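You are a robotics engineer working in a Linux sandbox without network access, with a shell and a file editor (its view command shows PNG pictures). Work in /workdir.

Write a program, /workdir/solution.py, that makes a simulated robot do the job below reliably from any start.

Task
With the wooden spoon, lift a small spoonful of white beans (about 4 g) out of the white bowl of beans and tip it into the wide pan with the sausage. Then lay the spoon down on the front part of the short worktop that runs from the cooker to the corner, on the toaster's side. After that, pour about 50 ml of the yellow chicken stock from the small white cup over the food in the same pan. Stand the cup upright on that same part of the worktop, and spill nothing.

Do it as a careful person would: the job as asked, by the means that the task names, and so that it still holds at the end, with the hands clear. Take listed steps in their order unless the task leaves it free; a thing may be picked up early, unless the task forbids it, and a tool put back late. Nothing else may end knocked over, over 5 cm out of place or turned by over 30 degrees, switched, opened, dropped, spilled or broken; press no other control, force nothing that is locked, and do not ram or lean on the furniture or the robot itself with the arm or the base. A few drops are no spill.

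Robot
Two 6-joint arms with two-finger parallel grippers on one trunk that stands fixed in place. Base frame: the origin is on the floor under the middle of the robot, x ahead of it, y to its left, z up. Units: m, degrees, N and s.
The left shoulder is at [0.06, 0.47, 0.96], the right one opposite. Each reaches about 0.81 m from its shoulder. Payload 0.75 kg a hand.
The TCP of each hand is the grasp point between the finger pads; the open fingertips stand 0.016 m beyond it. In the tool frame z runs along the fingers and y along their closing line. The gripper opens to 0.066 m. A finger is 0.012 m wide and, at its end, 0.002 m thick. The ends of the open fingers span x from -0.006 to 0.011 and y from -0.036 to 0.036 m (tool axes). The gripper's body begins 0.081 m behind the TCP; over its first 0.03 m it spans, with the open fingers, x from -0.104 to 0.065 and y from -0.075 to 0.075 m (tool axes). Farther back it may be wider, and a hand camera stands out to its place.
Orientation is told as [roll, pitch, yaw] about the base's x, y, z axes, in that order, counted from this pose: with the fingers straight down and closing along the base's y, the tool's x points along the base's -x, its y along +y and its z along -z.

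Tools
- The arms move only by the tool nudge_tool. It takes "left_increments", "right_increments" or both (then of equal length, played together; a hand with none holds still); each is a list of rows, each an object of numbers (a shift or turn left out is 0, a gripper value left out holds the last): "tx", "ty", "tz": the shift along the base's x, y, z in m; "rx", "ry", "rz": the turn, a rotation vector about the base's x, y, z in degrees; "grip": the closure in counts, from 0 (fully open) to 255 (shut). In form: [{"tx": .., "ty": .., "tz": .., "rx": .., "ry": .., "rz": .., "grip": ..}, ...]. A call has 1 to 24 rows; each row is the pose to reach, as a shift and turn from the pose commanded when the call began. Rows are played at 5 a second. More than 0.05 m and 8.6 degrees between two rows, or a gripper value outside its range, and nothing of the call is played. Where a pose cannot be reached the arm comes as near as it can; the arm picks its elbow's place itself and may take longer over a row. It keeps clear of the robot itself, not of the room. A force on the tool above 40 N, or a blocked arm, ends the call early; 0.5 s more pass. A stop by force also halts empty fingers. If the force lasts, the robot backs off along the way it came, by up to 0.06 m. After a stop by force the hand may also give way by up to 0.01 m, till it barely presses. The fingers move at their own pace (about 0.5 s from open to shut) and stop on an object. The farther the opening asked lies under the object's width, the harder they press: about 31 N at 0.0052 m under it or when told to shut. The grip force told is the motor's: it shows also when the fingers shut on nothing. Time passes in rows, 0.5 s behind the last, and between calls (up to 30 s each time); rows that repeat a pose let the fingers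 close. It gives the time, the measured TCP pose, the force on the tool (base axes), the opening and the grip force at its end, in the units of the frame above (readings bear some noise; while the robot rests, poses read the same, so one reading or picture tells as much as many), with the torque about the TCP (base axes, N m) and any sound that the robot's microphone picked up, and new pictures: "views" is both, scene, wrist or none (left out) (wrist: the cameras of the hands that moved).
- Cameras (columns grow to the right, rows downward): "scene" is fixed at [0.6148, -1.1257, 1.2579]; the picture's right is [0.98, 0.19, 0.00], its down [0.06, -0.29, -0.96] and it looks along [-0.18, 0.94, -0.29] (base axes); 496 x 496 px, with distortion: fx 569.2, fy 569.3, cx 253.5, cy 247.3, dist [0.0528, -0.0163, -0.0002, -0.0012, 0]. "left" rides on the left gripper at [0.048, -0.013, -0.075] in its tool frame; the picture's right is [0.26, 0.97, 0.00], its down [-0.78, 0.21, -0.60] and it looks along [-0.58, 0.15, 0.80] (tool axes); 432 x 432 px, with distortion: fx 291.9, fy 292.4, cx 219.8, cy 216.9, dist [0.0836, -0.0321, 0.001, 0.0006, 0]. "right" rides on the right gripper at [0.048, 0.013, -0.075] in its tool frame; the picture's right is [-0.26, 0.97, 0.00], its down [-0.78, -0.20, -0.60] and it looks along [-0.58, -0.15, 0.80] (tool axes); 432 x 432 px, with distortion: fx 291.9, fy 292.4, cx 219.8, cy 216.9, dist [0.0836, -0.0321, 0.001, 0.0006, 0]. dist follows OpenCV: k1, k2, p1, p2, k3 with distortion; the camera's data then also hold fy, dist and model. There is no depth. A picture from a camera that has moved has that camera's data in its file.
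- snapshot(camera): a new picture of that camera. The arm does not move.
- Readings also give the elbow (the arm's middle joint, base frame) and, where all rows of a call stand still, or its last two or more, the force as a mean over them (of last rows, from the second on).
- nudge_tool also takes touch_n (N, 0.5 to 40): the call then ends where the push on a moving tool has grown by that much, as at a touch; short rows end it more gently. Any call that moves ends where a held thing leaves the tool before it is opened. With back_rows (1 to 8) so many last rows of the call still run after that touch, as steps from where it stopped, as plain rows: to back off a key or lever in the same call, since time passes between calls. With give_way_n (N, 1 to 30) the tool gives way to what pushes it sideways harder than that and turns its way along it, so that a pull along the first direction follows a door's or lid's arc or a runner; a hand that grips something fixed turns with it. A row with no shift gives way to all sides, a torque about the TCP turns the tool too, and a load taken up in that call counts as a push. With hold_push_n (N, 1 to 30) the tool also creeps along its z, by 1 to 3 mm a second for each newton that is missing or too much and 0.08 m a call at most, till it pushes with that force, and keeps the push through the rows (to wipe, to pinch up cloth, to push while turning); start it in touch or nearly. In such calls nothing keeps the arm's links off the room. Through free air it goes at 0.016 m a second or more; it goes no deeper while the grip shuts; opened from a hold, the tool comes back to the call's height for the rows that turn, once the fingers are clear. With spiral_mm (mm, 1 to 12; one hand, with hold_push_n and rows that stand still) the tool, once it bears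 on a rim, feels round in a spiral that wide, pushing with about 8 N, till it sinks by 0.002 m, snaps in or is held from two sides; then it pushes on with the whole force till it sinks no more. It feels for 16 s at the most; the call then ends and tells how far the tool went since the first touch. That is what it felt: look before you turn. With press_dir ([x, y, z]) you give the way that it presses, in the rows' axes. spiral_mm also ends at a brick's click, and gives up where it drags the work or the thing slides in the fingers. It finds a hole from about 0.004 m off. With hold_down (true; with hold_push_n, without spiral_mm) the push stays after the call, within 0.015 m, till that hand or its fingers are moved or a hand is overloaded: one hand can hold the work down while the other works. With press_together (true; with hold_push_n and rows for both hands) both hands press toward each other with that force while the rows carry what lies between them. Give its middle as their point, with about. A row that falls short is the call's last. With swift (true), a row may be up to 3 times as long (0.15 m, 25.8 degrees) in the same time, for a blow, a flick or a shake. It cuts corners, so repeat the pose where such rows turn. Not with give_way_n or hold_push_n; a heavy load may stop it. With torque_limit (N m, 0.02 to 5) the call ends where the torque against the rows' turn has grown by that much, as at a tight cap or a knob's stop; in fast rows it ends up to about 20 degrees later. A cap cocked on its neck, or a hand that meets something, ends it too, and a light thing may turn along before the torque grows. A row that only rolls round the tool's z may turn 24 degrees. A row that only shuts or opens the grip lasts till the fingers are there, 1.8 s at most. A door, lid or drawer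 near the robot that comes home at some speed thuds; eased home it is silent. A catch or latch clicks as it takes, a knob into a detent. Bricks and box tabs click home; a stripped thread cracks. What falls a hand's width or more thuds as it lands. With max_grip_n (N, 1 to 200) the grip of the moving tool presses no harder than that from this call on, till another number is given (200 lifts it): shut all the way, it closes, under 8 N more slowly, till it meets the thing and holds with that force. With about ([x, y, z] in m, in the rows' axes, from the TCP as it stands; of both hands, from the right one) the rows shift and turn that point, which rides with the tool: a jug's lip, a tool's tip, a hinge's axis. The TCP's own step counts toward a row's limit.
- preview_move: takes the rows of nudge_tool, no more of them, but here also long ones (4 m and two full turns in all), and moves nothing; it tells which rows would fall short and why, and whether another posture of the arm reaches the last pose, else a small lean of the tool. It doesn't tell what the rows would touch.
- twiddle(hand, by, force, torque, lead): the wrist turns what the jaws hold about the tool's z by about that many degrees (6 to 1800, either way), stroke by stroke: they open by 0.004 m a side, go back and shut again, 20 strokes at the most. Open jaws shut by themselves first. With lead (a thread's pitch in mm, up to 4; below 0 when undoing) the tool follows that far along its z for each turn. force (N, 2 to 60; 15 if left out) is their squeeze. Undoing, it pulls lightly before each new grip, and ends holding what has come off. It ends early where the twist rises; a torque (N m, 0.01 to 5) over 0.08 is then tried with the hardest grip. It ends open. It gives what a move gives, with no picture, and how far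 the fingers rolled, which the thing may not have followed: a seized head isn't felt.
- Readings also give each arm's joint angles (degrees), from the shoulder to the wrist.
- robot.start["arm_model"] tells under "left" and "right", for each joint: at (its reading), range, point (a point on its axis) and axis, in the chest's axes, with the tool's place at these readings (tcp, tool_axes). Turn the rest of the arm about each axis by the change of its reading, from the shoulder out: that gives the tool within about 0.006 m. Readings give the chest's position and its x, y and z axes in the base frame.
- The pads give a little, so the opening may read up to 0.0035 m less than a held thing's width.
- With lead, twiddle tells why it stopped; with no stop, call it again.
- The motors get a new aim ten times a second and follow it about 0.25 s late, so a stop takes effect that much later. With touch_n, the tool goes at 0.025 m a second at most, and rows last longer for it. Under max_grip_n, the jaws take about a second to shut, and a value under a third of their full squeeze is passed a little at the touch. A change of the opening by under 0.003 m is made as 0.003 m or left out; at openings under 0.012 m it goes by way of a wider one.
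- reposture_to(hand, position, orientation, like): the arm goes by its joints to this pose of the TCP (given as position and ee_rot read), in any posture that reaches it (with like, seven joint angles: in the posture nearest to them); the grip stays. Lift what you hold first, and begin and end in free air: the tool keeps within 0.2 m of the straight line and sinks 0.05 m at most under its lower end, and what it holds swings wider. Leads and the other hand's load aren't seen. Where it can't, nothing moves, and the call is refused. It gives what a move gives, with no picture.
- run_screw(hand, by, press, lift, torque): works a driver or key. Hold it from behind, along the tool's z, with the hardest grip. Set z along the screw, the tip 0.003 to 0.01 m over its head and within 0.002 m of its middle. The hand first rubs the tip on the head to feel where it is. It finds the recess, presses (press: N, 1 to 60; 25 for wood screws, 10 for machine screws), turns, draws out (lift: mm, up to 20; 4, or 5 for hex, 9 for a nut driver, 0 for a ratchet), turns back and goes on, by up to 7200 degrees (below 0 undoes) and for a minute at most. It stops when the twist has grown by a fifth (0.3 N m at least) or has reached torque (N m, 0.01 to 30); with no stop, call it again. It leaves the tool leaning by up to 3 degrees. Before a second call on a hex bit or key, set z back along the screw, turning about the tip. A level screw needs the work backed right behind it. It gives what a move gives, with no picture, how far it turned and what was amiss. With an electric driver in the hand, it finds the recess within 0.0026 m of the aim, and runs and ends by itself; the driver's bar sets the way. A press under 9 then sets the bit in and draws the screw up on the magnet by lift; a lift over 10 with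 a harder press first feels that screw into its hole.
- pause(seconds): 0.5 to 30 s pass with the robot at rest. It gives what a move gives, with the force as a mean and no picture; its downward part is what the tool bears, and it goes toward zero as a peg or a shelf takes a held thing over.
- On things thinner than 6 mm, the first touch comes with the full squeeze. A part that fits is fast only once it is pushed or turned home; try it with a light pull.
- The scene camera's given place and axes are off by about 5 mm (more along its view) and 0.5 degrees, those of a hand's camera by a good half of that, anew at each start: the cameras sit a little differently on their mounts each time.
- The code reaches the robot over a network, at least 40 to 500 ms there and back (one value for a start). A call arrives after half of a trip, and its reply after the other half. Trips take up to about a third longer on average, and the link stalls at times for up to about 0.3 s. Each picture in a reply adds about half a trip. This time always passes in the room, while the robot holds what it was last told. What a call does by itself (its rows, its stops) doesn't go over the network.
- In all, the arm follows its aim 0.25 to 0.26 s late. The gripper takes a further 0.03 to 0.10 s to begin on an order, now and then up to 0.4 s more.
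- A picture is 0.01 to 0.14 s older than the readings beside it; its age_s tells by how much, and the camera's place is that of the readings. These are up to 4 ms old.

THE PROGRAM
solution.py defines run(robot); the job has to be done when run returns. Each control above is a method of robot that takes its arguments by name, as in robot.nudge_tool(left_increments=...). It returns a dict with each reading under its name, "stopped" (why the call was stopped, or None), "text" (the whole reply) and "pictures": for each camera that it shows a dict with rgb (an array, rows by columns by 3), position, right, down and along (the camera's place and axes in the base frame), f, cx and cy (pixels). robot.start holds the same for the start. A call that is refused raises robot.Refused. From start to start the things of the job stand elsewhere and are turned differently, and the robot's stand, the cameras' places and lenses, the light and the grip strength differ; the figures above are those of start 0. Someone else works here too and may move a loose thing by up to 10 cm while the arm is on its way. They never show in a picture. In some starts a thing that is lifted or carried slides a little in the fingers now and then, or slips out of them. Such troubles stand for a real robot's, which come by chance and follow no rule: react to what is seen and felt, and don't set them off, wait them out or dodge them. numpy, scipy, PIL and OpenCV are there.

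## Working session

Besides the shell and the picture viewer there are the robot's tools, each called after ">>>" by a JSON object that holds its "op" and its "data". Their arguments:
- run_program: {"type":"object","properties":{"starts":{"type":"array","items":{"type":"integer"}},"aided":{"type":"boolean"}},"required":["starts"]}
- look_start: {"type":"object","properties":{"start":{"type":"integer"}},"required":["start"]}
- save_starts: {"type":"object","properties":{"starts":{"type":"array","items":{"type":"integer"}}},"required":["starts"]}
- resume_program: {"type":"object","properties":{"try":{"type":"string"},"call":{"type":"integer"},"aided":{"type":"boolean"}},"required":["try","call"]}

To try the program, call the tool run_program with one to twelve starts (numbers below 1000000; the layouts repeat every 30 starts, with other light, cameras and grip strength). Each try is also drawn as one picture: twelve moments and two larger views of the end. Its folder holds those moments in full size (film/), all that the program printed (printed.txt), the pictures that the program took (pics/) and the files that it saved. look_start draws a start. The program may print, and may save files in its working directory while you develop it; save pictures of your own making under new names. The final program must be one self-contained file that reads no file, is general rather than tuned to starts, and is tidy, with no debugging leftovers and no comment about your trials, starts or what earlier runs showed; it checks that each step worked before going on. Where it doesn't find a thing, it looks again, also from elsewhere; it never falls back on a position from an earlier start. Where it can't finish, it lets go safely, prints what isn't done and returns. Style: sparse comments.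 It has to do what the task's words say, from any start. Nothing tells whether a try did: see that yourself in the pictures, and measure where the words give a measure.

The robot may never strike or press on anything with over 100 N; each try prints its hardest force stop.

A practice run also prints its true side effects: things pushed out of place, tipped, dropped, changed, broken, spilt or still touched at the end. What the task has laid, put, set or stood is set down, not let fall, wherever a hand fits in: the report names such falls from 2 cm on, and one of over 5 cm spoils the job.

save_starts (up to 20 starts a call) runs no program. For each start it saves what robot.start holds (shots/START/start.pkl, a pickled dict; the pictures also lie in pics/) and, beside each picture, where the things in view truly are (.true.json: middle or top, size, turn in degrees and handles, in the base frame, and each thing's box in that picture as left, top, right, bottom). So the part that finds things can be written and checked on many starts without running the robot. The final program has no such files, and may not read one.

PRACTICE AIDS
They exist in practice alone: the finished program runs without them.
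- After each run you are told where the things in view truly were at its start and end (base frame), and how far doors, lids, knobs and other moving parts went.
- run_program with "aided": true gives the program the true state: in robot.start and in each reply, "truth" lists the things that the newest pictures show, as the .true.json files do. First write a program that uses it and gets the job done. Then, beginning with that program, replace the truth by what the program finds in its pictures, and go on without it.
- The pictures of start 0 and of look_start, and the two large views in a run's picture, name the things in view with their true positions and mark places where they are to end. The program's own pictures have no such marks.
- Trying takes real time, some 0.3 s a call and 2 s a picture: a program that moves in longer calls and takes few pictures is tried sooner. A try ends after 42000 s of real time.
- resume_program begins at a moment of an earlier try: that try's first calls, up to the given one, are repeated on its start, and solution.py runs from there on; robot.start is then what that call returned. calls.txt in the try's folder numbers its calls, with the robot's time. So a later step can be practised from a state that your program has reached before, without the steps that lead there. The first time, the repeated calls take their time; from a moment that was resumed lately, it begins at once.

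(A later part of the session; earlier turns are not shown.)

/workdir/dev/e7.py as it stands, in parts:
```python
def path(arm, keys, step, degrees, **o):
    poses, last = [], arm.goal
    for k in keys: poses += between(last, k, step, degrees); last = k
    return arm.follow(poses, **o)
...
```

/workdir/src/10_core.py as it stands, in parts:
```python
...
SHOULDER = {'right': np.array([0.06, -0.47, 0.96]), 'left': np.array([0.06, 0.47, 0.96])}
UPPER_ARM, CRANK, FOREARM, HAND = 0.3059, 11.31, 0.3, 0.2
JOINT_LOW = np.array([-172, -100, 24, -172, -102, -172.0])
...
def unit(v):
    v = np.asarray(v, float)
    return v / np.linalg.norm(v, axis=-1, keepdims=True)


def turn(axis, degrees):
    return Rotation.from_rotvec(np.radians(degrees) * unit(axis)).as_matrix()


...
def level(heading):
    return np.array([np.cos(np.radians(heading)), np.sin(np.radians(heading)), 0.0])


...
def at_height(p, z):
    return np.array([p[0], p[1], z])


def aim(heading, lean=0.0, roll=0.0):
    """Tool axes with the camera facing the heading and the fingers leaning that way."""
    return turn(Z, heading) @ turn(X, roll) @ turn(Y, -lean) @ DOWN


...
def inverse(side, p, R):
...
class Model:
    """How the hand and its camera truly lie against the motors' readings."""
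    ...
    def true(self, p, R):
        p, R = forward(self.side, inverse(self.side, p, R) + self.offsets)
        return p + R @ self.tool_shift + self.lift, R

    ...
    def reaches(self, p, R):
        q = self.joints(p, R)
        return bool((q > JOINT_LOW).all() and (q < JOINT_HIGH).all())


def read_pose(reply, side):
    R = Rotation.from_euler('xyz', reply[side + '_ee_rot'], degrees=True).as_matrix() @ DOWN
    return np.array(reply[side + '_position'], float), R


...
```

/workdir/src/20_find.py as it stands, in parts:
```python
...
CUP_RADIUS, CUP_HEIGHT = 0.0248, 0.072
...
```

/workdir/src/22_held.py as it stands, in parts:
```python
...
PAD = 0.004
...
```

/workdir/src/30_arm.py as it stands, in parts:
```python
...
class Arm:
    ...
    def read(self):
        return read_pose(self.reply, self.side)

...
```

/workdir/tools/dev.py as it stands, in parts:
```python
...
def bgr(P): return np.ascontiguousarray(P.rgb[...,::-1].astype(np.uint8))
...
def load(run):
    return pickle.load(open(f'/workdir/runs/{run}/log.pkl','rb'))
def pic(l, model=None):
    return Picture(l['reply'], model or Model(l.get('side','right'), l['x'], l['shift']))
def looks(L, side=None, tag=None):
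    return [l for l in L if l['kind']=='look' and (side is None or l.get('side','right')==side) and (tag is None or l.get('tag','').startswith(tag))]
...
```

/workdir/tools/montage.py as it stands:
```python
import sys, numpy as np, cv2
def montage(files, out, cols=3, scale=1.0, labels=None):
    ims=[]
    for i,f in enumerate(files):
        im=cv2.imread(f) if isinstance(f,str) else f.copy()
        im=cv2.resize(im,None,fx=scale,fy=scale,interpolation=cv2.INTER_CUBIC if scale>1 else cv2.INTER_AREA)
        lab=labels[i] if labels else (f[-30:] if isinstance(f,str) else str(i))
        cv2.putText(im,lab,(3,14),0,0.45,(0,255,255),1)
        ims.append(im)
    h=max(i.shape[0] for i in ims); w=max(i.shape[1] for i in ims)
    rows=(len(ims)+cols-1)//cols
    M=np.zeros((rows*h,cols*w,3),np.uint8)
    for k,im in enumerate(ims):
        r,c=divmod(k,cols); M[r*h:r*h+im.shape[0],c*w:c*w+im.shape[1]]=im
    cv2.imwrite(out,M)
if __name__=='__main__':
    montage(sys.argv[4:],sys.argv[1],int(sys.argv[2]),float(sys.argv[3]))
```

```bash
cd /workdir && cat dev/e6.py tools/dev.py tools/n.sh; ls runs; cat runs/011_start2/calls.txt | sed -n 55,80p | cut -c1-220
```

```text
def run(robot):
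    arm = Arm(robot, 'right'); left = Arm(robot, 'left')
    pics, tint = survey(arm)
    head, way = first(find_spoon, pics, tint)
    bowl = first(find_bowl, pics, tint); cup = first(find_cup, pics, tint)
    note(head, way, bowl, cup)
    arm.go([0.33, -0.3, 1.15], aim(50, 30), 0.04, 8); arm.look(); tag('pan0')
    arm.go([0.36, -0.12, 1.14], aim(55, 20), 0.04, 8); arm.look(); tag('pan1')
    arm.go([0.30, -0.05, 1.17], aim(30, 15), 0.04, 8); arm.look(); tag('pan2')
    if cup is not None:
        for h, l, dist in ((30, -24, 0.19), (-10, 5, 0.19), (0, 25, 0.2)):
            arm.go(*gaze(arm, cup + Z * 0.05, radial(cup) + h, dist, lean=l), 0.04, 8); P = arm.look(); tag('cup')
            c = find_cup(P, tint); note('cup', c); cup = cup if c is None else c
    views = []
    for h, l in ((0, 0), (40, -24), (70, -24)):
        arm.go(*gaze(arm, bowl + Z * 0.05, h, 0.22, lean=l), 0.04, 8); P = arm.look(); tag('bowl'); views.append(P)
        b = find_bowl(P, tint); note('bowl', b); bowl = bowl if b is None else b
    zb = bean_level(views[1:], bowl); bean_level(views[:2], bowl)
    R = aim(bearing(way), 0)
    lever = 0.11
    arm.go(head - way * lever + Z * 0.14, R, 0.04, 8, grip=100); arm.go(head - way * lever + Z * 0.05, R)
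    head, way = find_spoon(arm.look(), tint) or (head, way); tag('spoon')
    R = aim(bearing(way), 0)
    g = at_height(head - way * lever, TOP + 0.016)
    arm.go(g + Z * 0.02, R); arm.go(g + Z * 0.008); arm.go(g + Z * 0.003); arm.go(g - Z * 0.001, free=False)
    arm.set_grip(SHUT); rel(arm, 'grip'); arm.look(); tag('shallow')
    arm.go(g + Z * 0.12); arm.look(); tag('shallow')
    psi = 90 * np.sign(way[1])
    d = level(psi)
    g = at_height(bowl + d * 0.01 - X * 0.01, 0.986 + 0.016)
    arm.go(g + Z * 0.03, aim(psi)); arm.go(g + Z * 0.008); arm.go(g + Z * 0.001); rel(arm, 'rim')
    arm.set_grip(200)
    arm.go(g - Z * 0.013, aim(psi, 20)); arm.settle(); rel(arm, 'low'); arm.look(); tag('rim')
    arm.set_grip(SHUT); rel(arm, 'regrip')
    p, R = arm.pose
    off = R.T @ (at_height(p + d * (lever + 0.037), 0.996) - p)
    arm.go(g + Z * 0.04); rel(arm, 'up'); arm.look(); tag('empty')
    left.go([0.345, 0.135, 1.185], aim(-100, 12), 0.04, 8); left.look(); tag('back')
    def tip(p, psi, tilt, roll=0):
        R = turn(Z, psi) @ turn(Y, tilt) @ turn(X, roll) @ aim(0, 20)
        return p - R @ off, R
    def pose(u, z, tilt, roll=0): return tip(at_height(bowl + d * u, z), psi, tilt, roll)
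    def path(keys, step, degrees, **o):
        poses, last = [], arm.goal
        for k in keys: poses += between(last, k, step, degrees); last = k
        arm.follow(poses, **o)
    rng = np.random.default_rng(int(abs(bowl[1]) * 1e6))
    for k in range(5):
        D = rng.uniform(0.012, 0.026); S = 0.03
        path([pose(0.035, 1.025, 0), pose(-0.02, zb + 0.02, 42)], 0.03, 6); arm.settle(0.0015, 2)
        path([pose(0.0, zb - D, 42), pose(S, zb - D, 32), pose(S + 0.008, zb, 20), pose(S + 0.008, zb + 0.02, 10), pose(S + 0.008, 1.01, 0)], 0.005, 2.5, free=False)
        arm.look(); tag('load', D=D); rel(arm, f'scoop {D:.3f}')
        via = tip(np.array([0.43, -0.2, 1.06]), 75 if psi > 0 else 20, 0)
        station = tip(np.array([0.35, 0.10, 1.05]) + level(62) * 0.037, 62, 0)
        path([pose(S + 0.008, 1.04, 0), via, station], 0.018, 3); rel(arm, 'station')
        left.look(); tag('count', D=D); arm.look(); tag('station')
        path([via, pose(0.035, 1.04, 0), pose(0.035, 1.01, 0)], 0.018, 3); rel(arm, 'back')
        path([pose(0.02, zb + 0.02, 40), pose(0.0, zb + 0.015, 50)], 0.02, 4); arm.look(); tag('dumped')
    path([pose(0.035, 1.04, 0)], 0.03, 6)
import sys,pickle,time,glob,json,os
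sys.path.insert(0,'/workdir/tools')
for f in sorted(glob.glob('/workdir/src/*.py')): exec(compile(open(f).read(),f,'exec'))
from montage import montage
np.set_printoptions(suppress=True,linewidth=200,precision=3)
def bgr(P): return np.ascontiguousarray(P.rgb[...,::-1].astype(np.uint8))
def dots(im,uv,col=(0,0,255),k=1,o=(0,0),r=1):
    for u in np.reshape(uv,(-1,2)): cv2.circle(im,tuple(np.round((u-o+.5)*k-.5).astype(int).tolist()),r,col,-1)
note=print
def load(run):
    return pickle.load(open(f'/workdir/runs/{run}/log.pkl','rb'))
def pic(l, model=None):
    return Picture(l['reply'], model or Model(l.get('side','right'), l['x'], l['shift']))
def looks(L, side=None, tag=None):
    return [l for l in L if l['kind']=='look' and (side is None or l.get('side','right')==side) and (tag is None or l.get('tag','').startswith(tag))]
def true_of(l, name):
    return next((t for t in l['reply'].get('truth',[]) if t['name']==name), None)
#!/bin/bash
# n.sh RUN [pattern] : compact notes
grep -v '   err' /workdir/runs/$1/notes.txt | grep -E "${2:-.}" | sed -E 's/np.float(64|32)\(([^)]*)\)/\2/g; s/([0-9]\.[0-9]{4})[0-9]+/\1/g' | cut -c1-${3:-120}
002_start1
004_start0
005_start16
005_start22
005_start3
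005_start9
006_start3
007_start0
007_start15
007_start3
007_start33
007_start7
008_start0
009_start2
010_start2
010_start3
010_start4
010_start7
011_start2
011_start4
55 83.2 s nudge_tool
56 83.5 s snapshot
57 85.5 s nudge_tool
58 85.8 s snapshot
59 88.3 s nudge_tool
60 89.5 s nudge_tool
61 89.8 s snapshot
62 91.3 s nudge_tool
63 92.3 s nudge_tool
64 93.4 s nudge_tool
65 94.4 s nudge_tool
66 95.5 s nudge_tool
67 96.5 s nudge_tool
68 96.8 s snapshot
69 99.0 s nudge_tool
70 99.3 s snapshot
71 100.9 s nudge_tool
72 102.8 s nudge_tool
73 103.1 s snapshot
74 105.9 s nudge_tool
75 106.3 s snapshot
76 106.8 s snapshot
77 110.2 s nudge_tool
78 113.8 s nudge_tool
79 114.2 s snapshot
80 116.4 s nudge_tool
```

```bash
cd /workdir && cat runs/011_start2/notes.txt | cut -c1-200 | tail -50; cat runs/011_start2/printed.txt | tail -30; ls runs/011_start2 runs/011_start2/film
```

```text
[81] TRUE tilt 68 118.8 w 0.0 [9.2, 10.7, 1.7] dz -94.6 tilt 89 [0.904, 0.973] [0.571, -0.207, 0.939] 1.0336
[86]    err [ 0.2 -3.2  9.1] [ 0.  -0.3 -0.2] [1.2, 1.4, 5.9] 0.0
[86] TRUE back 131.0 w 0.0 [1.2, 1.4, 5.9] dz -50.9 tilt 89 [0.904, 0.973] [0.571, -0.207, 0.939] 0.9899
[88]    err [-0.6 -2.3  1.2] [-0.2 -0.2  0.2] [2.3, 2.4, 6.8] 0.0
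[88] TRUE down 133.2 w 0.0 [2.3, 2.4, 6.8] dz -23.0 tilt 89 [0.904, 0.973] [0.571, -0.207, 0.939] 0.962
[89]    err [-1.7 -1.5  0.1] [ 0.3 -0.   0.1] [-2.2, -1.6, -2.1] 0.0661
[89] TRUE free 135.9 w 0.0661 [-2.2, -1.6, -2.1] dz -21.9 tilt 89 [0.904, 0.973] [0.571, -0.207, 0.939] 0.9609
[90]    err [-0.4  1.7  0.1] [0.1 0.3 0.5] [1.5, -0.8, -9.2] 0.0661
[91]    err [ 1.6 -0.4  0.6] [-0.1  0.5 -1.1] [-23.2, -12.6, -12.8] 0.0661
[92] cup None
[92] headroom 0.066 [ 0.4878 -0.2742  0.0666] 0.06666666666666667
[93]    err [ 0.7 -0.8 -3.7] [-0.3  0.4  0.3] [22.9, 10.7, 8.7] 0.0661
[94] cup None
[94] headroom 0.066 [ 0.4853 -0.2755  0.0623] 0.06666666666666667
[94] RESULT 68 [np.float64(0.012877556152346608), np.float64(0.009653016848103041)] [None, None] 0.04792106427516104
[95]    err [-4.  -0.2  0.9] [ 0.2 -0.4  0.8] [12.5, 9.8, 3.7] 0.0661
[96]    err [-3.9  1.   2.2] [-0.  -0.1  0.7] [0.6, 2.4, 7.1] 0.0661
[97] cup None
[98]    err [-2.  -2.2  0.1] [0.2 0.1 0.2] [2.1, 2.7, 6.8] 0.0661
[99]    err [ 0.4 -1.1 -0.2] [ 0.1 -0.   0.1] [1.4, 2.8, 7.0] 0.0661
[100]    err [ 0.7 -0.1 -0.5] [-0.  -0.3 -0. ] [1.6, -0.6, 5.9] 0.0661
[101] TRUE open 150.9 w 0.0661 [1.6, -0.6, 5.9] dz -21.4 tilt 89 [0.904, 0.973] [0.571, -0.207, 0.939] 0.9604
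[102]    err [-0.4 -0.  -1.3] [0.1 0.1 0. ] [-1.8, -1.1, 3.0] 0.0
[102] TRUE grip 152.8 w 0.0 [-1.8, -1.1, 3.0] dz -20.5 tilt 89 [0.904, 0.973] [0.571, -0.207, 0.939] 0.9595
[104]    err [-0.1 -0.6 -3. ] [-0.1  0.5 -0.5] [0.3, -1.2, -10.0] 0.0
[105]    err [ 2.4  1.1 -1.5] [-0.2  0.   0. ] [0.8, 0.1, -9.4] 0.0
[105] TRUE up 156.6 w 0.0 [0.8, 0.1, -9.4] dz -140.3 tilt 89 [0.904, 0.973] [0.571, -0.207, 0.939] 1.0793
[107]    err [-2.9  2.4 -4.4] [-0.3 -0.1  0.1] [-12.1, -29.2, -9.6] 0.0
[107] TRUE pan 161.5 w 0.0 [-12.1, -29.2, -9.6] dz -115.1 tilt 89 [0.904, 0.973] [0.571, -0.207, 0.939] 1.0541
[110]    err [  0.5   1.2 -10.6] [-1.   0.2 -0.5] [18.5, 33.5, 8.4] 0.0
[111]    err [ 1.   0.7 -0.8] [-0.   0.2 -0.8] [22.9, 27.9, 8.6] 0.0
[111] TRUE tilt 54 168.6 w 0.0 [22.9, 27.9, 8.6] dz -93.1 tilt 89 [0.904, 0.973] [0.571, -0.207, 0.939] 1.0321
[113]    err [ 0.2 -0.6 -1.7] [-0.2  0.3 -0.6] [12.3, 13.2, 2.0] 0.0
[113] TRUE tilt 66 171.2 w 0.0 [12.3, 13.2, 2.0] dz -92.1 tilt 89 [0.904, 0.973] [0.571, -0.207, 0.939] 1.0311
[115]    err [ 0.4 -0.9  8.4] [ 0.4 -0.8 -0.3] [-2.0, -0.4, 1.5] 0.0
[115] TRUE tilt 74 173.6 w 0.0 [-2.0, -0.4, 1.5] dz -102.0 tilt 89 [0.904, 0.973] [0.571, -0.207, 0.939] 1.041
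[120]    err [-0.8 -4.2  8. ] [-0.1  0.1 -0. ] [1.9, 2.7, 5.5] 0.0
[120] TRUE back 186.0 w 0.0 [1.9, 2.7, 5.5] dz -49.8 tilt 89 [0.904, 0.973] [0.571, -0.207, 0.939] 0.9888
[122]    err [-0.4 -2.6  1. ] [-0.2 -0.1 -0.4] [1.5, 1.0, 6.3] 0.0
[122] TRUE down 188.2 w 0.0 [1.5, 1.0, 6.3] dz -22.8 tilt 89 [0.904, 0.973] [0.571, -0.207, 0.939] 0.9618
[123]    err [-1.  -0.7 -0.7] [-0.2  0.1  0.2] [-3.2, -0.4, 3.4] 0.0655
[123] TRUE free 190.0 w 0.0655 [-3.2, -0.4, 3.4] dz -21.1 tilt 89 [0.904, 0.973] [0.571, -0.207, 0.939] 0.9601
[124]    err [ 0.7  1.  -0.6] [0.1 0.3 0.2] [0.0, -1.0, -9.4] 0.0655
[125]    err [ 1.7 -0.2  0.3] [-0.   0.7 -1.1] [-24.1, -13.3, -13.3] 0.0655
[126] cup None
[126] headroom 0.066 [ 0.4866 -0.276   0.0652] 0.05
[127]    err [ 0.1  0.1 -3.9] [-0.1  0.4  0.1] [23.6, 10.7, 9.7] 0.0655
[128] cup None
[128] headroom 0.066 [ 0.4853 -0.2756  0.0635] 0.1
[128] RESULT 74 [np.float64(0.012877556152346608), np.float64(0.009653016848103041)] [None, None] 0.05497080305758088
runs/011_start2:
calls.txt
film
film.png
log.pkl
notes.txt
pics
printed.txt
solution.py

runs/011_start2/film:
00_0s.png
01_11s.png
02_33s.png
03_43s.png
04_62s.png
05_79s.png
06_95s.png
07_106s.png
08_131s.png
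09_149s.png
10_178s.png
11_198s.png
```

```bash
cd /workdir && grep -n -E '^\[(6[0-9]|7[0-6])\]' runs/011_start2/notes.txt | cut -c1-190; cat runs/011_start2/printed.txt | cut -c1-300 | head; python3 - <<'E'
exec(open('tools/dev.py').read())
L=load('011_start2')
mv=[l for l in L if l['kind']=='move']
for l in mv:
    if 95<l['reply']['clock']<107: print(l['reply']['clock'], l['reply']['stopped'], l['reply']['right_width'], l['reply']['right_finger_force'])
print([l for l in mv if l['reply']['stopped'] and 'left' in l['reply']['stopped']][0]['reply']['text'])
E
```

```text
58:[60] cup None
59:[61]    err [-3.2 -1.7 -0.3] [-0.3  0.3  1.1] [1.9, 1.2, 7.0] 0.0661
60:[62]    err [-1.4 -1.3 -0.8] [-0.6 -0.   1.3] [1.5, 1.3, 6.1] 0.0661
61:[63]    err [-2.5 -1.5 -5. ] [-1.1  0.5  1.2] [-9.2, -7.9, -0.2] 0.0661
62:[64]    err [-1.7 -0.6 -4.1] [-0.9  0.5  1. ] [-11.5, -8.2, -2.8] 0.0661
63:[65]    err [-0.4 -0.6 -1.8] [-0.8  0.1  1. ] [-9.4, -8.9, -1.3] 0.0661
64:[66]    err [-0.  -0.2 -1.2] [-0.9  0.1  0.9] [-9.1, -6.9, -1.6] 0.0661
65:[67] TRUE open 96.5 w 0.0661 [-9.1, -6.9, -1.6] dz -9.6 tilt 0 [0.914, 0.986] [0.492, -0.28, 0.95] 0.9596
66:[68]    err [-0.6 -0.1 -0.9] [-1.1  0.2  0.7] [-8.2, -6.3, 0.6] 0.0473
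67:[68] TRUE grip 99.0 w 0.0473 [-8.2, -6.3, 0.6] dz -9.9 tilt 0 [0.914, 0.986] [0.491, -0.279, 0.95] 0.9599
68:[70]    err [3.4 3.7 2. ] [-0.7  0.1  0.4] [0.5, 0.1, -10.5] 0.0473
69:[71]    err [ 3.9 -0.2  0.1] [-1.   0.1 -0.3] [2.2, 0.4, -11.4] 0.0473
70:[71] TRUE up 102.8 w 0.0473 [2.2, 0.4, -11.4] dz -10.0 tilt 0 [1.035, 1.107] [0.496, -0.279, 1.071] 1.081
71:[73] stopped: stopped in row 7 (right hand): the held thing left the tool; the commanded pose is now the measured one []
72:[73] TRUE pan 105.9 w 0.0 [-0.3, -1.2, -1.2] dz -137.8 tilt 89 [0.904, 0.973] [0.571, -0.207, 0.939] 1.0768
73:[76]    err [-1.8 -0.2 -7.2] [-0.7  0.1 -0.4] [-15.0, -27.3, -9.4] 0.0
95.5 None 0.0661 0.1
96.5 None 0.0661 0.1
99.0 None 0.0473 33.1
100.9 None 0.0473 33.1
102.8 None 0.0473 33.2
105.9 stopped in row 7 (right hand): the held thing left the tool; the commanded pose is now the measured one 0.0 22.8
clock: 105.9
left_position: [0.3603, 0.2594, 1.165]
left_ee_rot: [-0.4, -19.3, -49.5]
left_wrist_force: [-0.8, 0.9, -1.6]
left_torque: [-0.06, 0.0, -0.01]
left_width: 0.0661
left_finger_force: 0.1
left_joint angles: [31.7, -8.0, 0.0, 80.9, 6.2, 88.8, -17.1]
left_elbow: [0.0748, 0.4611, 1.2649]
right_position: [0.4709, -0.1465, 1.0799]
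right_ee_rot: [-0.2, -47.8, 5.6]
right_wrist_force: [-0.3, -1.2, -1.2]
right_torque: [0.23, -0.13, 0.19]
right_width: 0.0
right_finger_force: 22.8
right_joint angles: [49.6, 9.6, 0.0, 86.5, -40.1, 53.3, 59.8]
right_elbow: [0.1301, -0.3871, 1.2461]
right joints allow a turn about the tool's z of: [110.0, -230.0]
chest position: [-0.0001, -0.0001, 0.96]
chest axes: [[1.0, 0.0, 0.0], [0.0, 1.0, 0.0], [0.0, 0.0, 1.0]]
heard: thud
stops so far: 4, the hardest at 40 N
stopped in row 7 (right hand): the held thing left the tool; the commanded pose is now the measured one
```

```bash
cd /workdir && python3 - <<'E'
import json,glob,numpy as np
for s in range(30):
    T={}
    for f in glob.glob(f'shots/{s}/pics/*.true.json'):
        d=json.load(open(f))
        for t in (d['things'] if isinstance(d,dict) and 'things' in d else d):
            T[t['name']]=t
    if s==0:
        for k,t in T.items(): print(k,{a:b for a,b in t.items() if a not in('name','box')})
    g=lambda n:[t for k,t in T.items() if n in k][0]
    pan=[t for k,t in T.items() if 'pan' in k and 'wide' in k or k=='pan']
    print(s,'cup',g('small white cup')['centre'][:2],'bowl',g('white bowl')['centre'][:2],'spoon',g('wooden spoon')['centre'][:2],'pan',[(p['centre'][:2],p.get('turn'),) for p in pan])
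E
```

```text
wooden spoon {'centre': [0.402, -0.352, 0.92], 'size': [0.326, 0.052, 0.014], 'yaw': 93.0, 'tilt': 0, 'foot_top_z': [0.913, 0.928], 'handles': [[0.406, -0.43, 0.92]]}
bean bowl {'centre': [0.532, -0.484, 0.95], 'size': [0.148, 0.144, 0.073], 'yaw': 83.0, 'tilt': 0, 'foot_top_z': [0.914, 0.987]}
saute pan {'centre': [0.455, 0.054, 0.967], 'size': [0.62, 0.317, 0.098], 'yaw': -154.0, 'tilt': 0, 'foot_top_z': [0.918, 1.016], 'handles': [[0.271, -0.036, 1.006]]}
short worktop {'top': [0.52, -0.39, 0.914], 'size': [0.48, 0.3], 'yaw': -90.0}
small white cup {'centre': [0.509, -0.331, 0.95], 'size': [0.05, 0.049, 0.072], 'yaw': -128.0, 'tilt': 0, 'foot_top_z': [0.914, 0.986]}
phone {'centre': [0.425, 0.695, 0.918], 'size': [0.066, 0.136, 0.008], 'yaw': -72.0, 'tilt': 0, 'foot_top_z': [0.914, 0.922]}Traceback (most recent call last):
  File "<stdin>", line 12, in <module>
  File "<stdin>", line 10, in <lambda>
IndexError: list index out of range
```

View /workdir/runs/011_start4/film/05_78s.png

```text
The path /workdir/runs/011_start4/film/05_78s.png does not exist. Please provide a valid path.
```

```bash
cd /workdir && ls runs/011_start4/film; cat tools/montage.py
```

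```text
00_0s.png
01_11s.png
02_32s.png
03_47s.png
04_57s.png
05_80s.png
06_92s.png
07_111s.png
08_127s.png
09_143s.png
10_173s.png
11_187s.png
import sys, numpy as np, cv2
def montage(files, out, cols=3, scale=1.0, labels=None):
    ims=[]
    for i,f in enumerate(files):
        im=cv2.imread(f) if isinstance(f,str) else f.copy()
        im=cv2.resize(im,None,fx=scale,fy=scale,interpolation=cv2.INTER_CUBIC if scale>1 else cv2.INTER_AREA)
        lab=labels[i] if labels else (f[-30:] if isinstance(f,str) else str(i))
        cv2.putText(im,lab,(3,14),0,0.45,(0,255,255),1)
        ims.append(im)
    h=max(i.shape[0] for i in ims); w=max(i.shape[1] for i in ims)
    rows=(len(ims)+cols-1)//cols
    M=np.zeros((rows*h,cols*w,3),np.uint8)
    for k,im in enumerate(ims):
        r,c=divmod(k,cols); M[r*h:r*h+im.shape[0],c*w:c*w+im.shape[1]]=im
    cv2.imwrite(out,M)
if __name__=='__main__':
    montage(sys.argv[4:],sys.argv[1],int(sys.argv[2]),float(sys.argv[3]))
```

```bash
cd /workdir && cat > tools/layouts.py <<'E'
import json,glob,numpy as np
def things(s):
    T={}
    for f in glob.glob(f'/workdir/shots/{s}/pics/*.true.json'):
        d=json.load(open(f))
        for t in (d['things'] if isinstance(d,dict) and 'things' in d else d): T[t['name']]=t
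    return T
def pan_centre(t):
    a=np.radians(t['yaw']); return np.array(t['centre'][:2])-np.array([np.cos(a),np.sin(a)])*(0.31-0.1585)
if __name__=='__main__':
  for s in range(30):
    T=things(s); g=lambda n:T[n]['centre'][:2] if n in T else None
    p=T['saute pan']
    print(s,'top',T['short worktop']['top'][:2],'cup',g('small white cup'),'bowl',g('bean bowl'),'spoon',g('wooden spoon'),'pan',pan_centre(p).round(3),p['yaw'])
E
python3 tools/layouts.py; python3 tools/montage.py view/a.png 2 1 runs/011_start4/film/04_57s.png runs/011_start4/film/07_111s.png runs/011_start4/film/10_173s.png runs/011_start4/film/11_187s.png
```

```text
0 top [0.52, -0.39] cup [0.509, -0.331] bowl [0.532, -0.484] spoon [0.402, -0.352] pan [0.591 0.12 ] -154.0Traceback (most recent call last):
  File "/workdir/tools/layouts.py", line 14, in <module>
    print(s,'top',T['short worktop']['top'][:2],'cup',g('small white cup'),'bowl',g('bean bowl'),'spoon',g('wooden spoon'),'pan',pan_centre(p).round(3),p['yaw'])
                  ~^^^^^^^^^^^^^^^^^
KeyError: 'short worktop'
```

View /workdir/view/a.png

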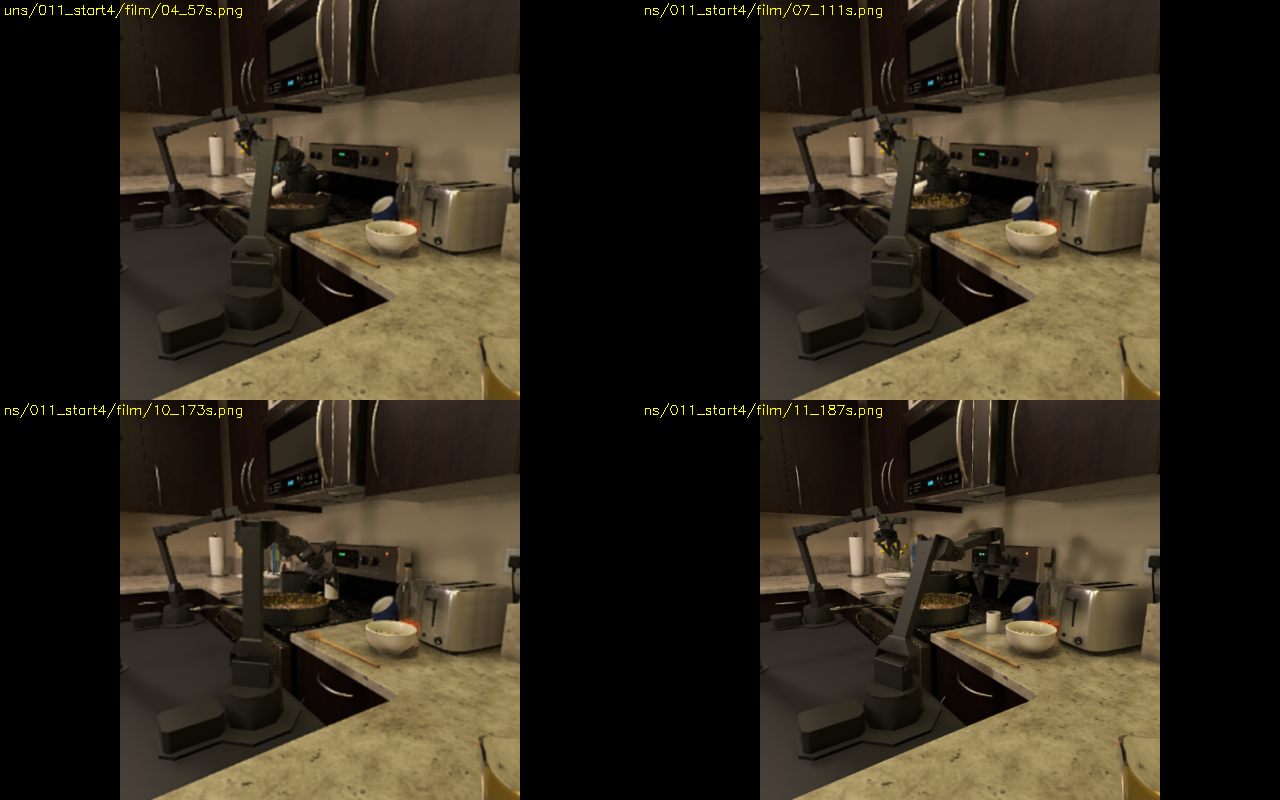

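```bash
cd /workdir && sed -i "s/T\['short worktop'\]\['top'\]\[:2\]/T.get('short worktop',{}).get('top',[0,0])[:2]/" tools/layouts.py && python3 tools/layouts.py | tr -d '[],' 
```

```text
0 top 0.52 -0.39 cup 0.509 -0.331 bowl 0.532 -0.484 spoon 0.402 -0.352 pan 0.591 0.12  -154.0
1 top 0 0 cup 0.47 -0.23 bowl 0.483 -0.343 spoon 0.352 -0.352 pan 0.541 0.12  -154.0
2 top 0.47 -0.39 cup 0.493 -0.28 bowl 0.478 -0.553 spoon 0.352 -0.352 pan 0.541 0.12  -154.0
3 top 0.47 -0.39 cup 0.525 -0.265 bowl 0.478 -0.44 spoon 0.352 -0.352 pan 0.541 0.12  -154.0
4 top 0.47 -0.44 cup 0.499 -0.281 bowl 0.478 -0.49 spoon 0.352 -0.402 pan 0.466 0.018 -171.0
5 top 0.47 -0.39 cup 0.439 -0.333 bowl 0.478 -0.511 spoon 0.352 -0.352 pan 0.54 0.12 -154.0
6 top 0.47 -0.39 cup 0.496 -0.229 bowl 0.478 -0.44 spoon 0.352 -0.352 pan 0.334 0.061 6.0
7 top 0.47 -0.39 cup 0.503 -0.285 bowl 0.48 -0.483 spoon 0.336 -0.402 pan 0.541 0.12  -154.0
8 top 0.47 -0.44 cup 0.451 -0.25 bowl 0.475 -0.406 spoon 0.352 -0.402 pan 0.518 0.063 -180.0
9 top 0.47 -0.39 cup 0.448 -0.324 bowl 0.479 -0.458 spoon 0.349 -0.423 pan 0.54 0.12 -154.0
10 top 0.57 -0.39 cup 0.596 -0.179 bowl 0.578 -0.44 spoon 0.452 -0.352 pan 0.582 0.059 -178.0
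11 top 0.47 -0.39 cup 0.453 -0.183 bowl 0.478 -0.44 spoon 0.352 -0.352 pan 0.49  0.113 -178.0
12 top 0.47 -0.39 cup 0.503 -0.286 bowl 0.484 -0.482 spoon 0.352 -0.352 pan 0.541 0.12  -154.0
13 top 0.47 -0.39 cup 0.513 -0.301 bowl 0.491 -0.474 spoon 0.352 -0.352 pan 0.541 0.12  -154.0
14 top 0.47 -0.44 cup 0.497 -0.352 bowl 0.473 -0.486 spoon 0.352 -0.402 pan 0.54 0.07 -154.0
15 top 0.47 -0.39 cup 0.463 -0.288 bowl 0.49 -0.455 spoon 0.35 -0.377 pan 0.63  0.038 -176.0
16 top 0 0 cup 0.559 -0.294 bowl 0.544 -0.417 spoon 0.402 -0.352 pan 0.591 0.12  -154.0
17 top 0 0 cup 0.518 -0.324 bowl 0.478 -0.44 spoon 0.352 -0.352 pan 0.379 0.107 0.0
18 top 0.47 -0.39 cup 0.458 -0.288 bowl 0.479 -0.433 spoon 0.345 -0.419 pan 0.54 0.12 -154.0
19 top 0 0 cup 0.526 -0.293 bowl 0.531 -0.427 spoon 0.402 -0.352 pan 0.569 0.095 179.0
20 top 0.52 -0.39 cup 0.506 -0.285 bowl 0.532 -0.484 spoon 0.402 -0.352 pan 0.436 0.051 -1.0
21 top 0.47 -0.39 cup 0.474 -0.314 bowl 0.478 -0.44 spoon 0.352 -0.352 pan 0.34 0.05 0.0
22 top 0.52 -0.39 cup 0.586 -0.278 bowl 0.528 -0.44 spoon 0.395 -0.295 pan 0.523 0.051 178.0
23 top 0.52 -0.39 cup 0.535 -0.355 bowl 0.53 -0.519 spoon 0.402 -0.352 pan 0.591 0.12  -154.0
24 top 0.47 -0.39 cup 0.45 -0.225 bowl 0.488 -0.382 spoon 0.352 -0.352 pan 0.634 0.075 -171.0
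25 top 0.52 -0.39 cup 0.485 -0.277 bowl 0.539 -0.479 spoon 0.402 -0.352 pan 0.591 0.12  -154.0
26 top 0 0 cup 0.478 -0.282 bowl 0.478 -0.44 spoon 0.352 -0.352 pan 0.493 0.037 -177.0
27 top 0.47 -0.39 cup 0.482 -0.266 bowl 0.482 -0.402 spoon 0.352 -0.352 pan 0.541 0.12  -154.0
28 top 0.47 -0.39 cup 0.521 -0.274 bowl 0.494 -0.445 spoon 0.353 -0.323 pan 0.456 0.077 175.0
29 top 0.52 -0.39 cup 0.524 -0.166 bowl 0.528 -0.44 spoon 0.412 -0.369 pan 0.55  0.071 -178.0
```

```bash
cd /workdir && python3 - <<'E'
import sys; sys.path.insert(0,'tools')
from layouts import *
for s in range(30):
    p=things(s)['saute pan']; c=np.array(p['centre'][:2]); h=np.array(p['handles'][0][:2]) if p.get('handles') else None
    if h is None: print(s,'no handle',c,p['yaw']); continue
    d=(h-c)/np.linalg.norm(h-c); m=c-d*0.1515
    print(s,m.round(3),'handle dir %.0f'%(np.degrees(np.arctan2(d[1],d[0]))%360),'rR %.3f rL %.3f'%(np.hypot(m[0]-.06,m[1]+.47),np.hypot(m[0]-.06,m[1]-.47)), end=' | ' if s%2==0 else '\n')
E
```

```text
0 [0.591 0.121] handle dir 206 rR 0.794 rL 0.636 | 1 [0.541 0.121] handle dir 206 rR 0.762 rL 0.595
2 [0.541 0.121] handle dir 206 rR 0.762 rL 0.595 | 3 [0.541 0.121] handle dir 206 rR 0.762 rL 0.595
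4 [0.466 0.018] handle dir 189 rR 0.635 rL 0.607 | 5 [0.54  0.121] handle dir 206 rR 0.761 rL 0.594
6 [0.334 0.061] handle dir 6 rR 0.598 rL 0.492 | 7 [0.541 0.121] handle dir 206 rR 0.762 rL 0.595
8 [0.518 0.064] handle dir 181 rR 0.704 rL 0.612 | 9 [0.54  0.121] handle dir 206 rR 0.761 rL 0.594
10 [0.582 0.06 ] handle dir 182 rR 0.744 rL 0.664 | 11 [0.49  0.112] handle dir 182 rR 0.724 rL 0.560
12 [0.541 0.121] handle dir 206 rR 0.762 rL 0.595 | 13 [0.541 0.121] handle dir 206 rR 0.762 rL 0.595
14 [0.54  0.071] handle dir 206 rR 0.723 rL 0.624 | 15 [0.63  0.038] handle dir 184 rR 0.764 rL 0.715
16 [0.591 0.121] handle dir 206 rR 0.794 rL 0.636 | 17 [0.379 0.106] handle dir 0 rR 0.658 rL 0.483
18 [0.54  0.121] handle dir 206 rR 0.761 rL 0.594 | 19 [0.569 0.096] handle dir 179 rR 0.761 rL 0.632
20 [0.436 0.05 ] handle dir 359 rR 0.642 rL 0.563 | 21 [0.34 0.05] handle dir 0 rR 0.591 rL 0.505
22 [0.523 0.051] handle dir 178 rR 0.697 rL 0.625 | 23 [0.591 0.121] handle dir 206 rR 0.794 rL 0.636
24 [0.634 0.074] handle dir 189 rR 0.791 rL 0.697 | 25 [0.591 0.121] handle dir 206 rR 0.794 rL 0.636
26 [0.493 0.036] handle dir 183 rR 0.667 rL 0.613 | 27 [0.541 0.121] handle dir 206 rR 0.762 rL 0.595
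28 [0.456 0.077] handle dir 175 rR 0.675 rL 0.558 | 29 [0.55  0.073] handle dir 183 rR 0.731 rL 0.631
```

```bash
cd /workdir && ls shots/6/pics && python3 - <<'E'
import sys; sys.path.insert(0,'tools')
import cv2
from montage import montage
ims=[cv2.imread(f'shots/{s}/pics/000_scene.png')[150:330,120:400] for s in (6,17,20,21,24,4)]
montage(ims,'view/a.png',3,1.6,[str(s) for s in (6,17,20,21,24,4)])
E
```

```text
000_left.json
000_left.png
000_left.true.json
000_right.json
000_right.png
000_right.true.json
000_scene.json
000_scene.png
000_scene.true.json
```

View /workdir/view/a.png

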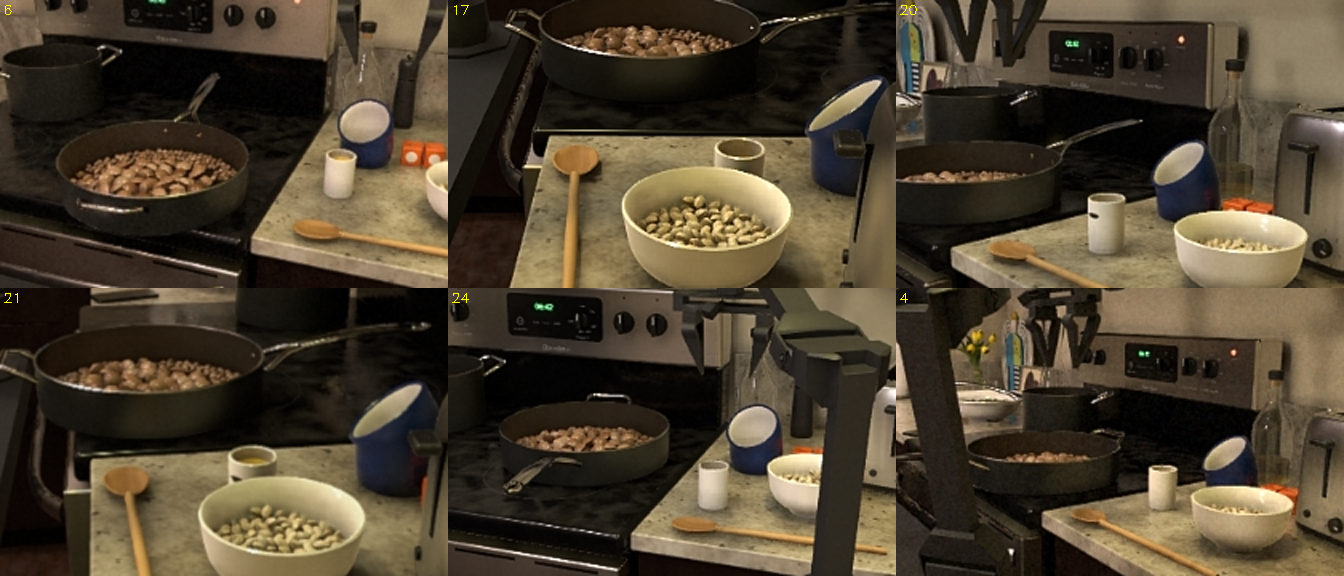

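```bash
cd /workdir && python3 - <<'E'
exec(open('tools/dev.py').read())
L=load('011_start4')
ls=looks(L,'left','pour')
print(len(ls))
montage([bgr(pic(l)) for l in ls[:6]],'view/a.png',3,1.1,[str(l['reply']['clock']) for l in ls[:6]])
E
```

```text
15
```

View /workdir/view/a.png

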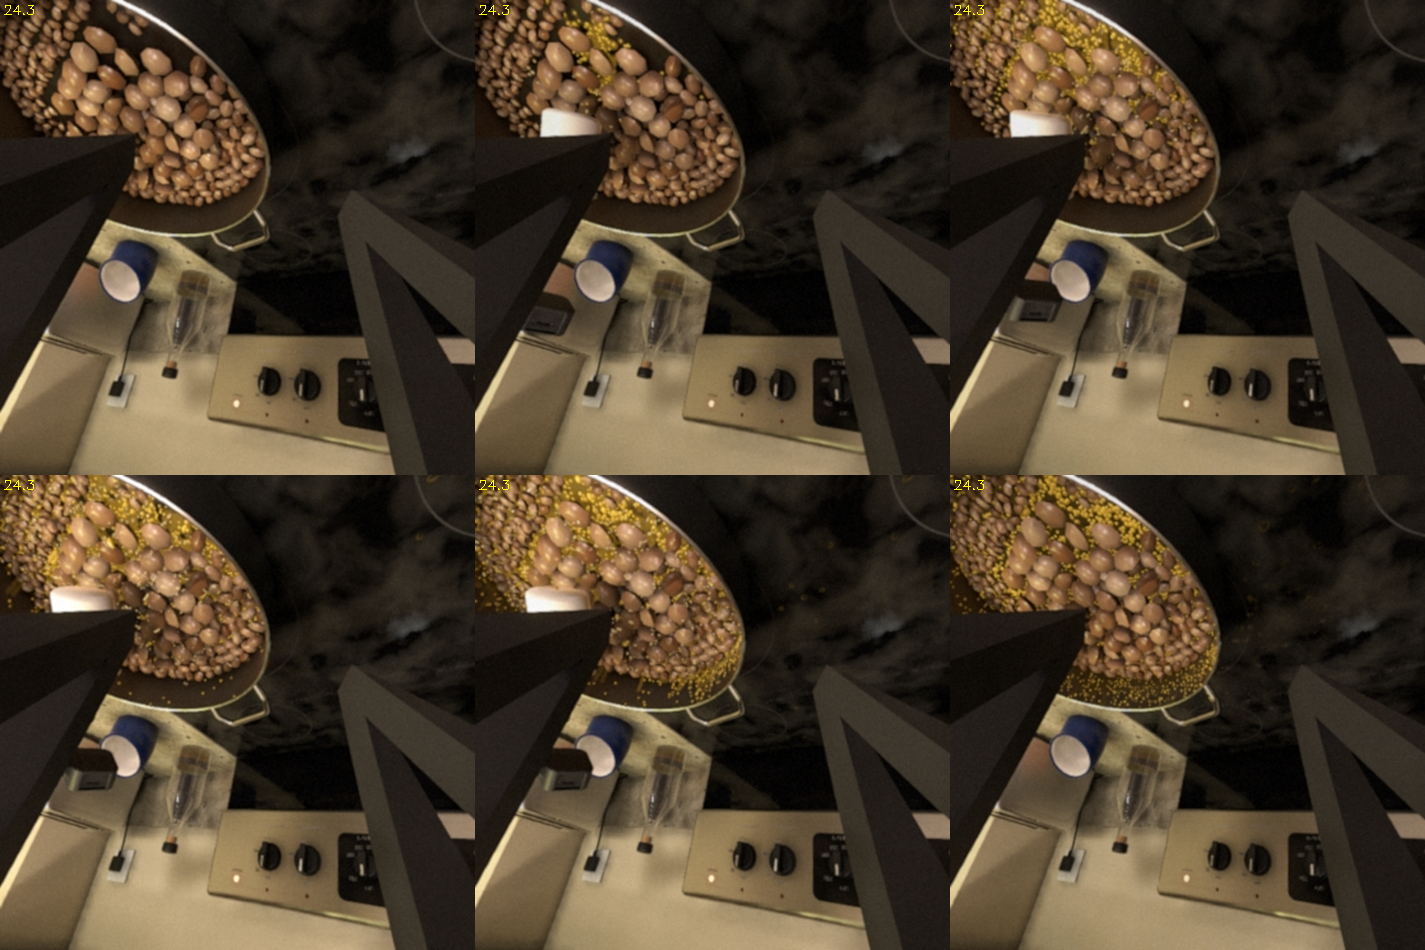

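```bash
cd /workdir && python3 - <<'E'
exec(open('tools/dev.py').read())
D=[]
for r in ['011_start2','011_start4','010_start2','010_start3','010_start4','010_start7']:
    for l in load(r):
        if l['kind']=='move' and l.get('side','right')=='right':
            rp=l['reply']; p,R=read_pose(rp,'right'); w=p-R[:,2]*HAND-SHOULDER['right']; q=inverse('right',p,R)
            F=np.array(rp['right_wrist_force']); 
            D.append((np.linalg.norm(w),np.linalg.norm(F),F@unit(w),q[4],bool(rp['stopped']),rp['clock'],q[2]))
D=np.array(D,float)
for a in np.arange(0.3,0.61,0.02):
    m=(D[:,0]>=a)&(D[:,0]<a+0.02)
    if m.any(): print('%.2f n=%d maxF %.1f p80 %.1f stops %d q3 %.0f'%(a,m.sum(),D[m,1].max(),np.percentile(D[m,1],80),D[m,4].sum(),D[m,6].mean()))
print(D[D[:,4]>0])
E
```

```text
0.32 n=5 maxF 16.6 p80 13.9 stops 0 q3 125
0.34 n=9 maxF 16.7 p80 13.1 stops 0 q3 120
0.36 n=53 maxF 21.4 p80 12.1 stops 0 q3 115
0.38 n=24 maxF 16.3 p80 11.2 stops 0 q3 112
0.40 n=21 maxF 17.5 p80 15.7 stops 0 q3 106
0.42 n=46 maxF 16.9 p80 16.1 stops 0 q3 100
0.44 n=17 maxF 20.2 p80 17.1 stops 0 q3 95
0.46 n=40 maxF 20.2 p80 16.2 stops 1 q3 89
0.48 n=21 maxF 20.2 p80 17.8 stops 0 q3 83
0.50 n=70 maxF 24.4 p80 21.3 stops 0 q3 77
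0.52 n=90 maxF 28.2 p80 23.5 stops 0 q3 69
0.54 n=23 maxF 30.1 p80 28.0 stops 0 q3 61
0.56 n=11 maxF 29.9 p80 29.0 stops 0 q3 52
0.58 n=29 maxF 39.2 p80 32.9 stops 4 q3 38
[[  0.594  35.248 -35.219  71.171   1.     54.1    34.184]
 [  0.592   9.702   9.466  68.71    1.     56.5    35.741]
 [  0.591   4.061  -4.032  67.718   1.     59.5    37.072]
 [  0.588   2.931   2.819  65.554   1.     62.1    39.379]
 [  0.48    1.723  -1.576  53.233   1.    105.9    86.676]]
```

```bash
cd /workdir && cat > /tmp/pourgeo.py <<'E'
exec(open('tools/dev.py').read())
import itertools
JOINT_LOW[2]=52
M=Model('right')
BODY=np.array([[x,y,z] for x in np.linspace(-0.104,0.065,5) for y in (-0.075,0,0.075) for z in (-0.081,-0.111)])
WR=np.array([[0.045*np.cos(a),0.045*np.sin(a),z] for a in np.arange(8)*np.pi/4 for z in (-0.14,-0.17,-0.2,-0.23)])
PTS=np.vstack([BODY,WR])
def plan(lean,deep,hb,phi,psi,rlip,a=52):
    R0=aim(0,lean); cross=np.array([PAD,0,-deep])
    out=[]
    for t in (0,30,45,60,75):
        H=turn(Z,a+psi); pdir=level(a+psi+phi); T=turn(np.cross(Z,pdir),t)
        z=max(0.955+0.072*np.cos(np.radians(t)),0.985) if t else 1.06
        lip=at_height(SHOULDER['right']+level(a)*rlip,z)
        rim=lip-T@pdir*CUP_RADIUS; R=T@H@R0
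        p=rim-T@Z*hb-R@cross
        if not M.reaches(p,R): return None
        out.append((p+PTS@R.T)[:,2].min())
    return np.array(out)
for lean in (45,55,65):
  for deep in (0.02,):
    for phi in (-90,-70,-50,-30,30,50,70,90):
        best=None
        for psi in range(-60,61,10):
            for r in np.arange(0.76,0.55,-0.01):
                o=plan(lean,deep,0.025,phi,psi,r)
                if o is not None:
                    if best is None or r>best[0]: best=(r,psi,o)
                    break
        print(lean,phi,best and (round(best[0],2),best[1],best[2]))
E
python3 /tmp/pourgeo.py
```

```text
45 -90 (np.float64(0.65), 0, array([1.035, 0.971, 0.953, 0.935, 0.93 ]))
45 -70 (np.float64(0.64), -20, array([1.035, 0.988, 0.977, 0.964, 0.954]))
45 -50 (np.float64(0.62), -30, array([1.035, 1.007, 1.004, 0.991, 0.957]))
45 -30 (np.float64(0.58), -50, array([1.035, 1.027, 1.032, 1.002, 0.969]))
45 30 (np.float64(0.58), 50, array([1.035, 1.027, 1.032, 1.002, 0.969]))
45 50 (np.float64(0.62), 30, array([1.035, 1.007, 1.004, 0.991, 0.957]))
45 70 (np.float64(0.64), 10, array([1.035, 0.988, 0.977, 0.964, 0.954]))
45 90 (np.float64(0.65), -10, array([1.035, 0.971, 0.953, 0.935, 0.93 ]))
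55 -90 (np.float64(0.68), 0, array([1.02 , 0.958, 0.942, 0.928, 0.926]))
55 -70 (np.float64(0.67), -10, array([1.02 , 0.974, 0.966, 0.957, 0.959]))
55 -50 (np.float64(0.64), -30, array([1.02 , 0.994, 0.993, 0.99 , 0.972]))
55 -30 (np.float64(0.59), -50, array([1.02 , 1.013, 1.021, 1.02 , 0.988]))
55 30 (np.float64(0.59), 50, array([1.02 , 1.013, 1.021, 1.02 , 0.988]))
55 50 (np.float64(0.64), 30, array([1.02 , 0.994, 0.993, 0.99 , 0.972]))
55 70 (np.float64(0.67), 10, array([1.02 , 0.974, 0.966, 0.957, 0.959]))
55 90 (np.float64(0.68), -10, array([1.02 , 0.958, 0.942, 0.928, 0.926]))
65 -90 (np.float64(0.7), 0, array([1.005, 0.945, 0.932, 0.92 , 0.922]))
65 -70 (np.float64(0.69), -20, array([1.005, 0.961, 0.955, 0.948, 0.954]))
65 -50 (np.float64(0.66), -30, array([1.005, 0.98 , 0.981, 0.981, 0.985]))
65 -30 (np.float64(0.6), -60, array([1.005, 0.999, 1.008, 1.014, 1.006]))
65 30 (np.float64(0.6), 40, array([1.005, 0.999, 1.008, 1.014, 1.006]))
65 50 (np.float64(0.66), 30, array([1.005, 0.98 , 0.981, 0.981, 0.985]))
65 70 (np.float64(0.69), 10, array([1.005, 0.961, 0.955, 0.948, 0.954]))
65 90 (np.float64(0.7), -10, array([1.005, 0.945, 0.932, 0.92 , 0.922]))
```

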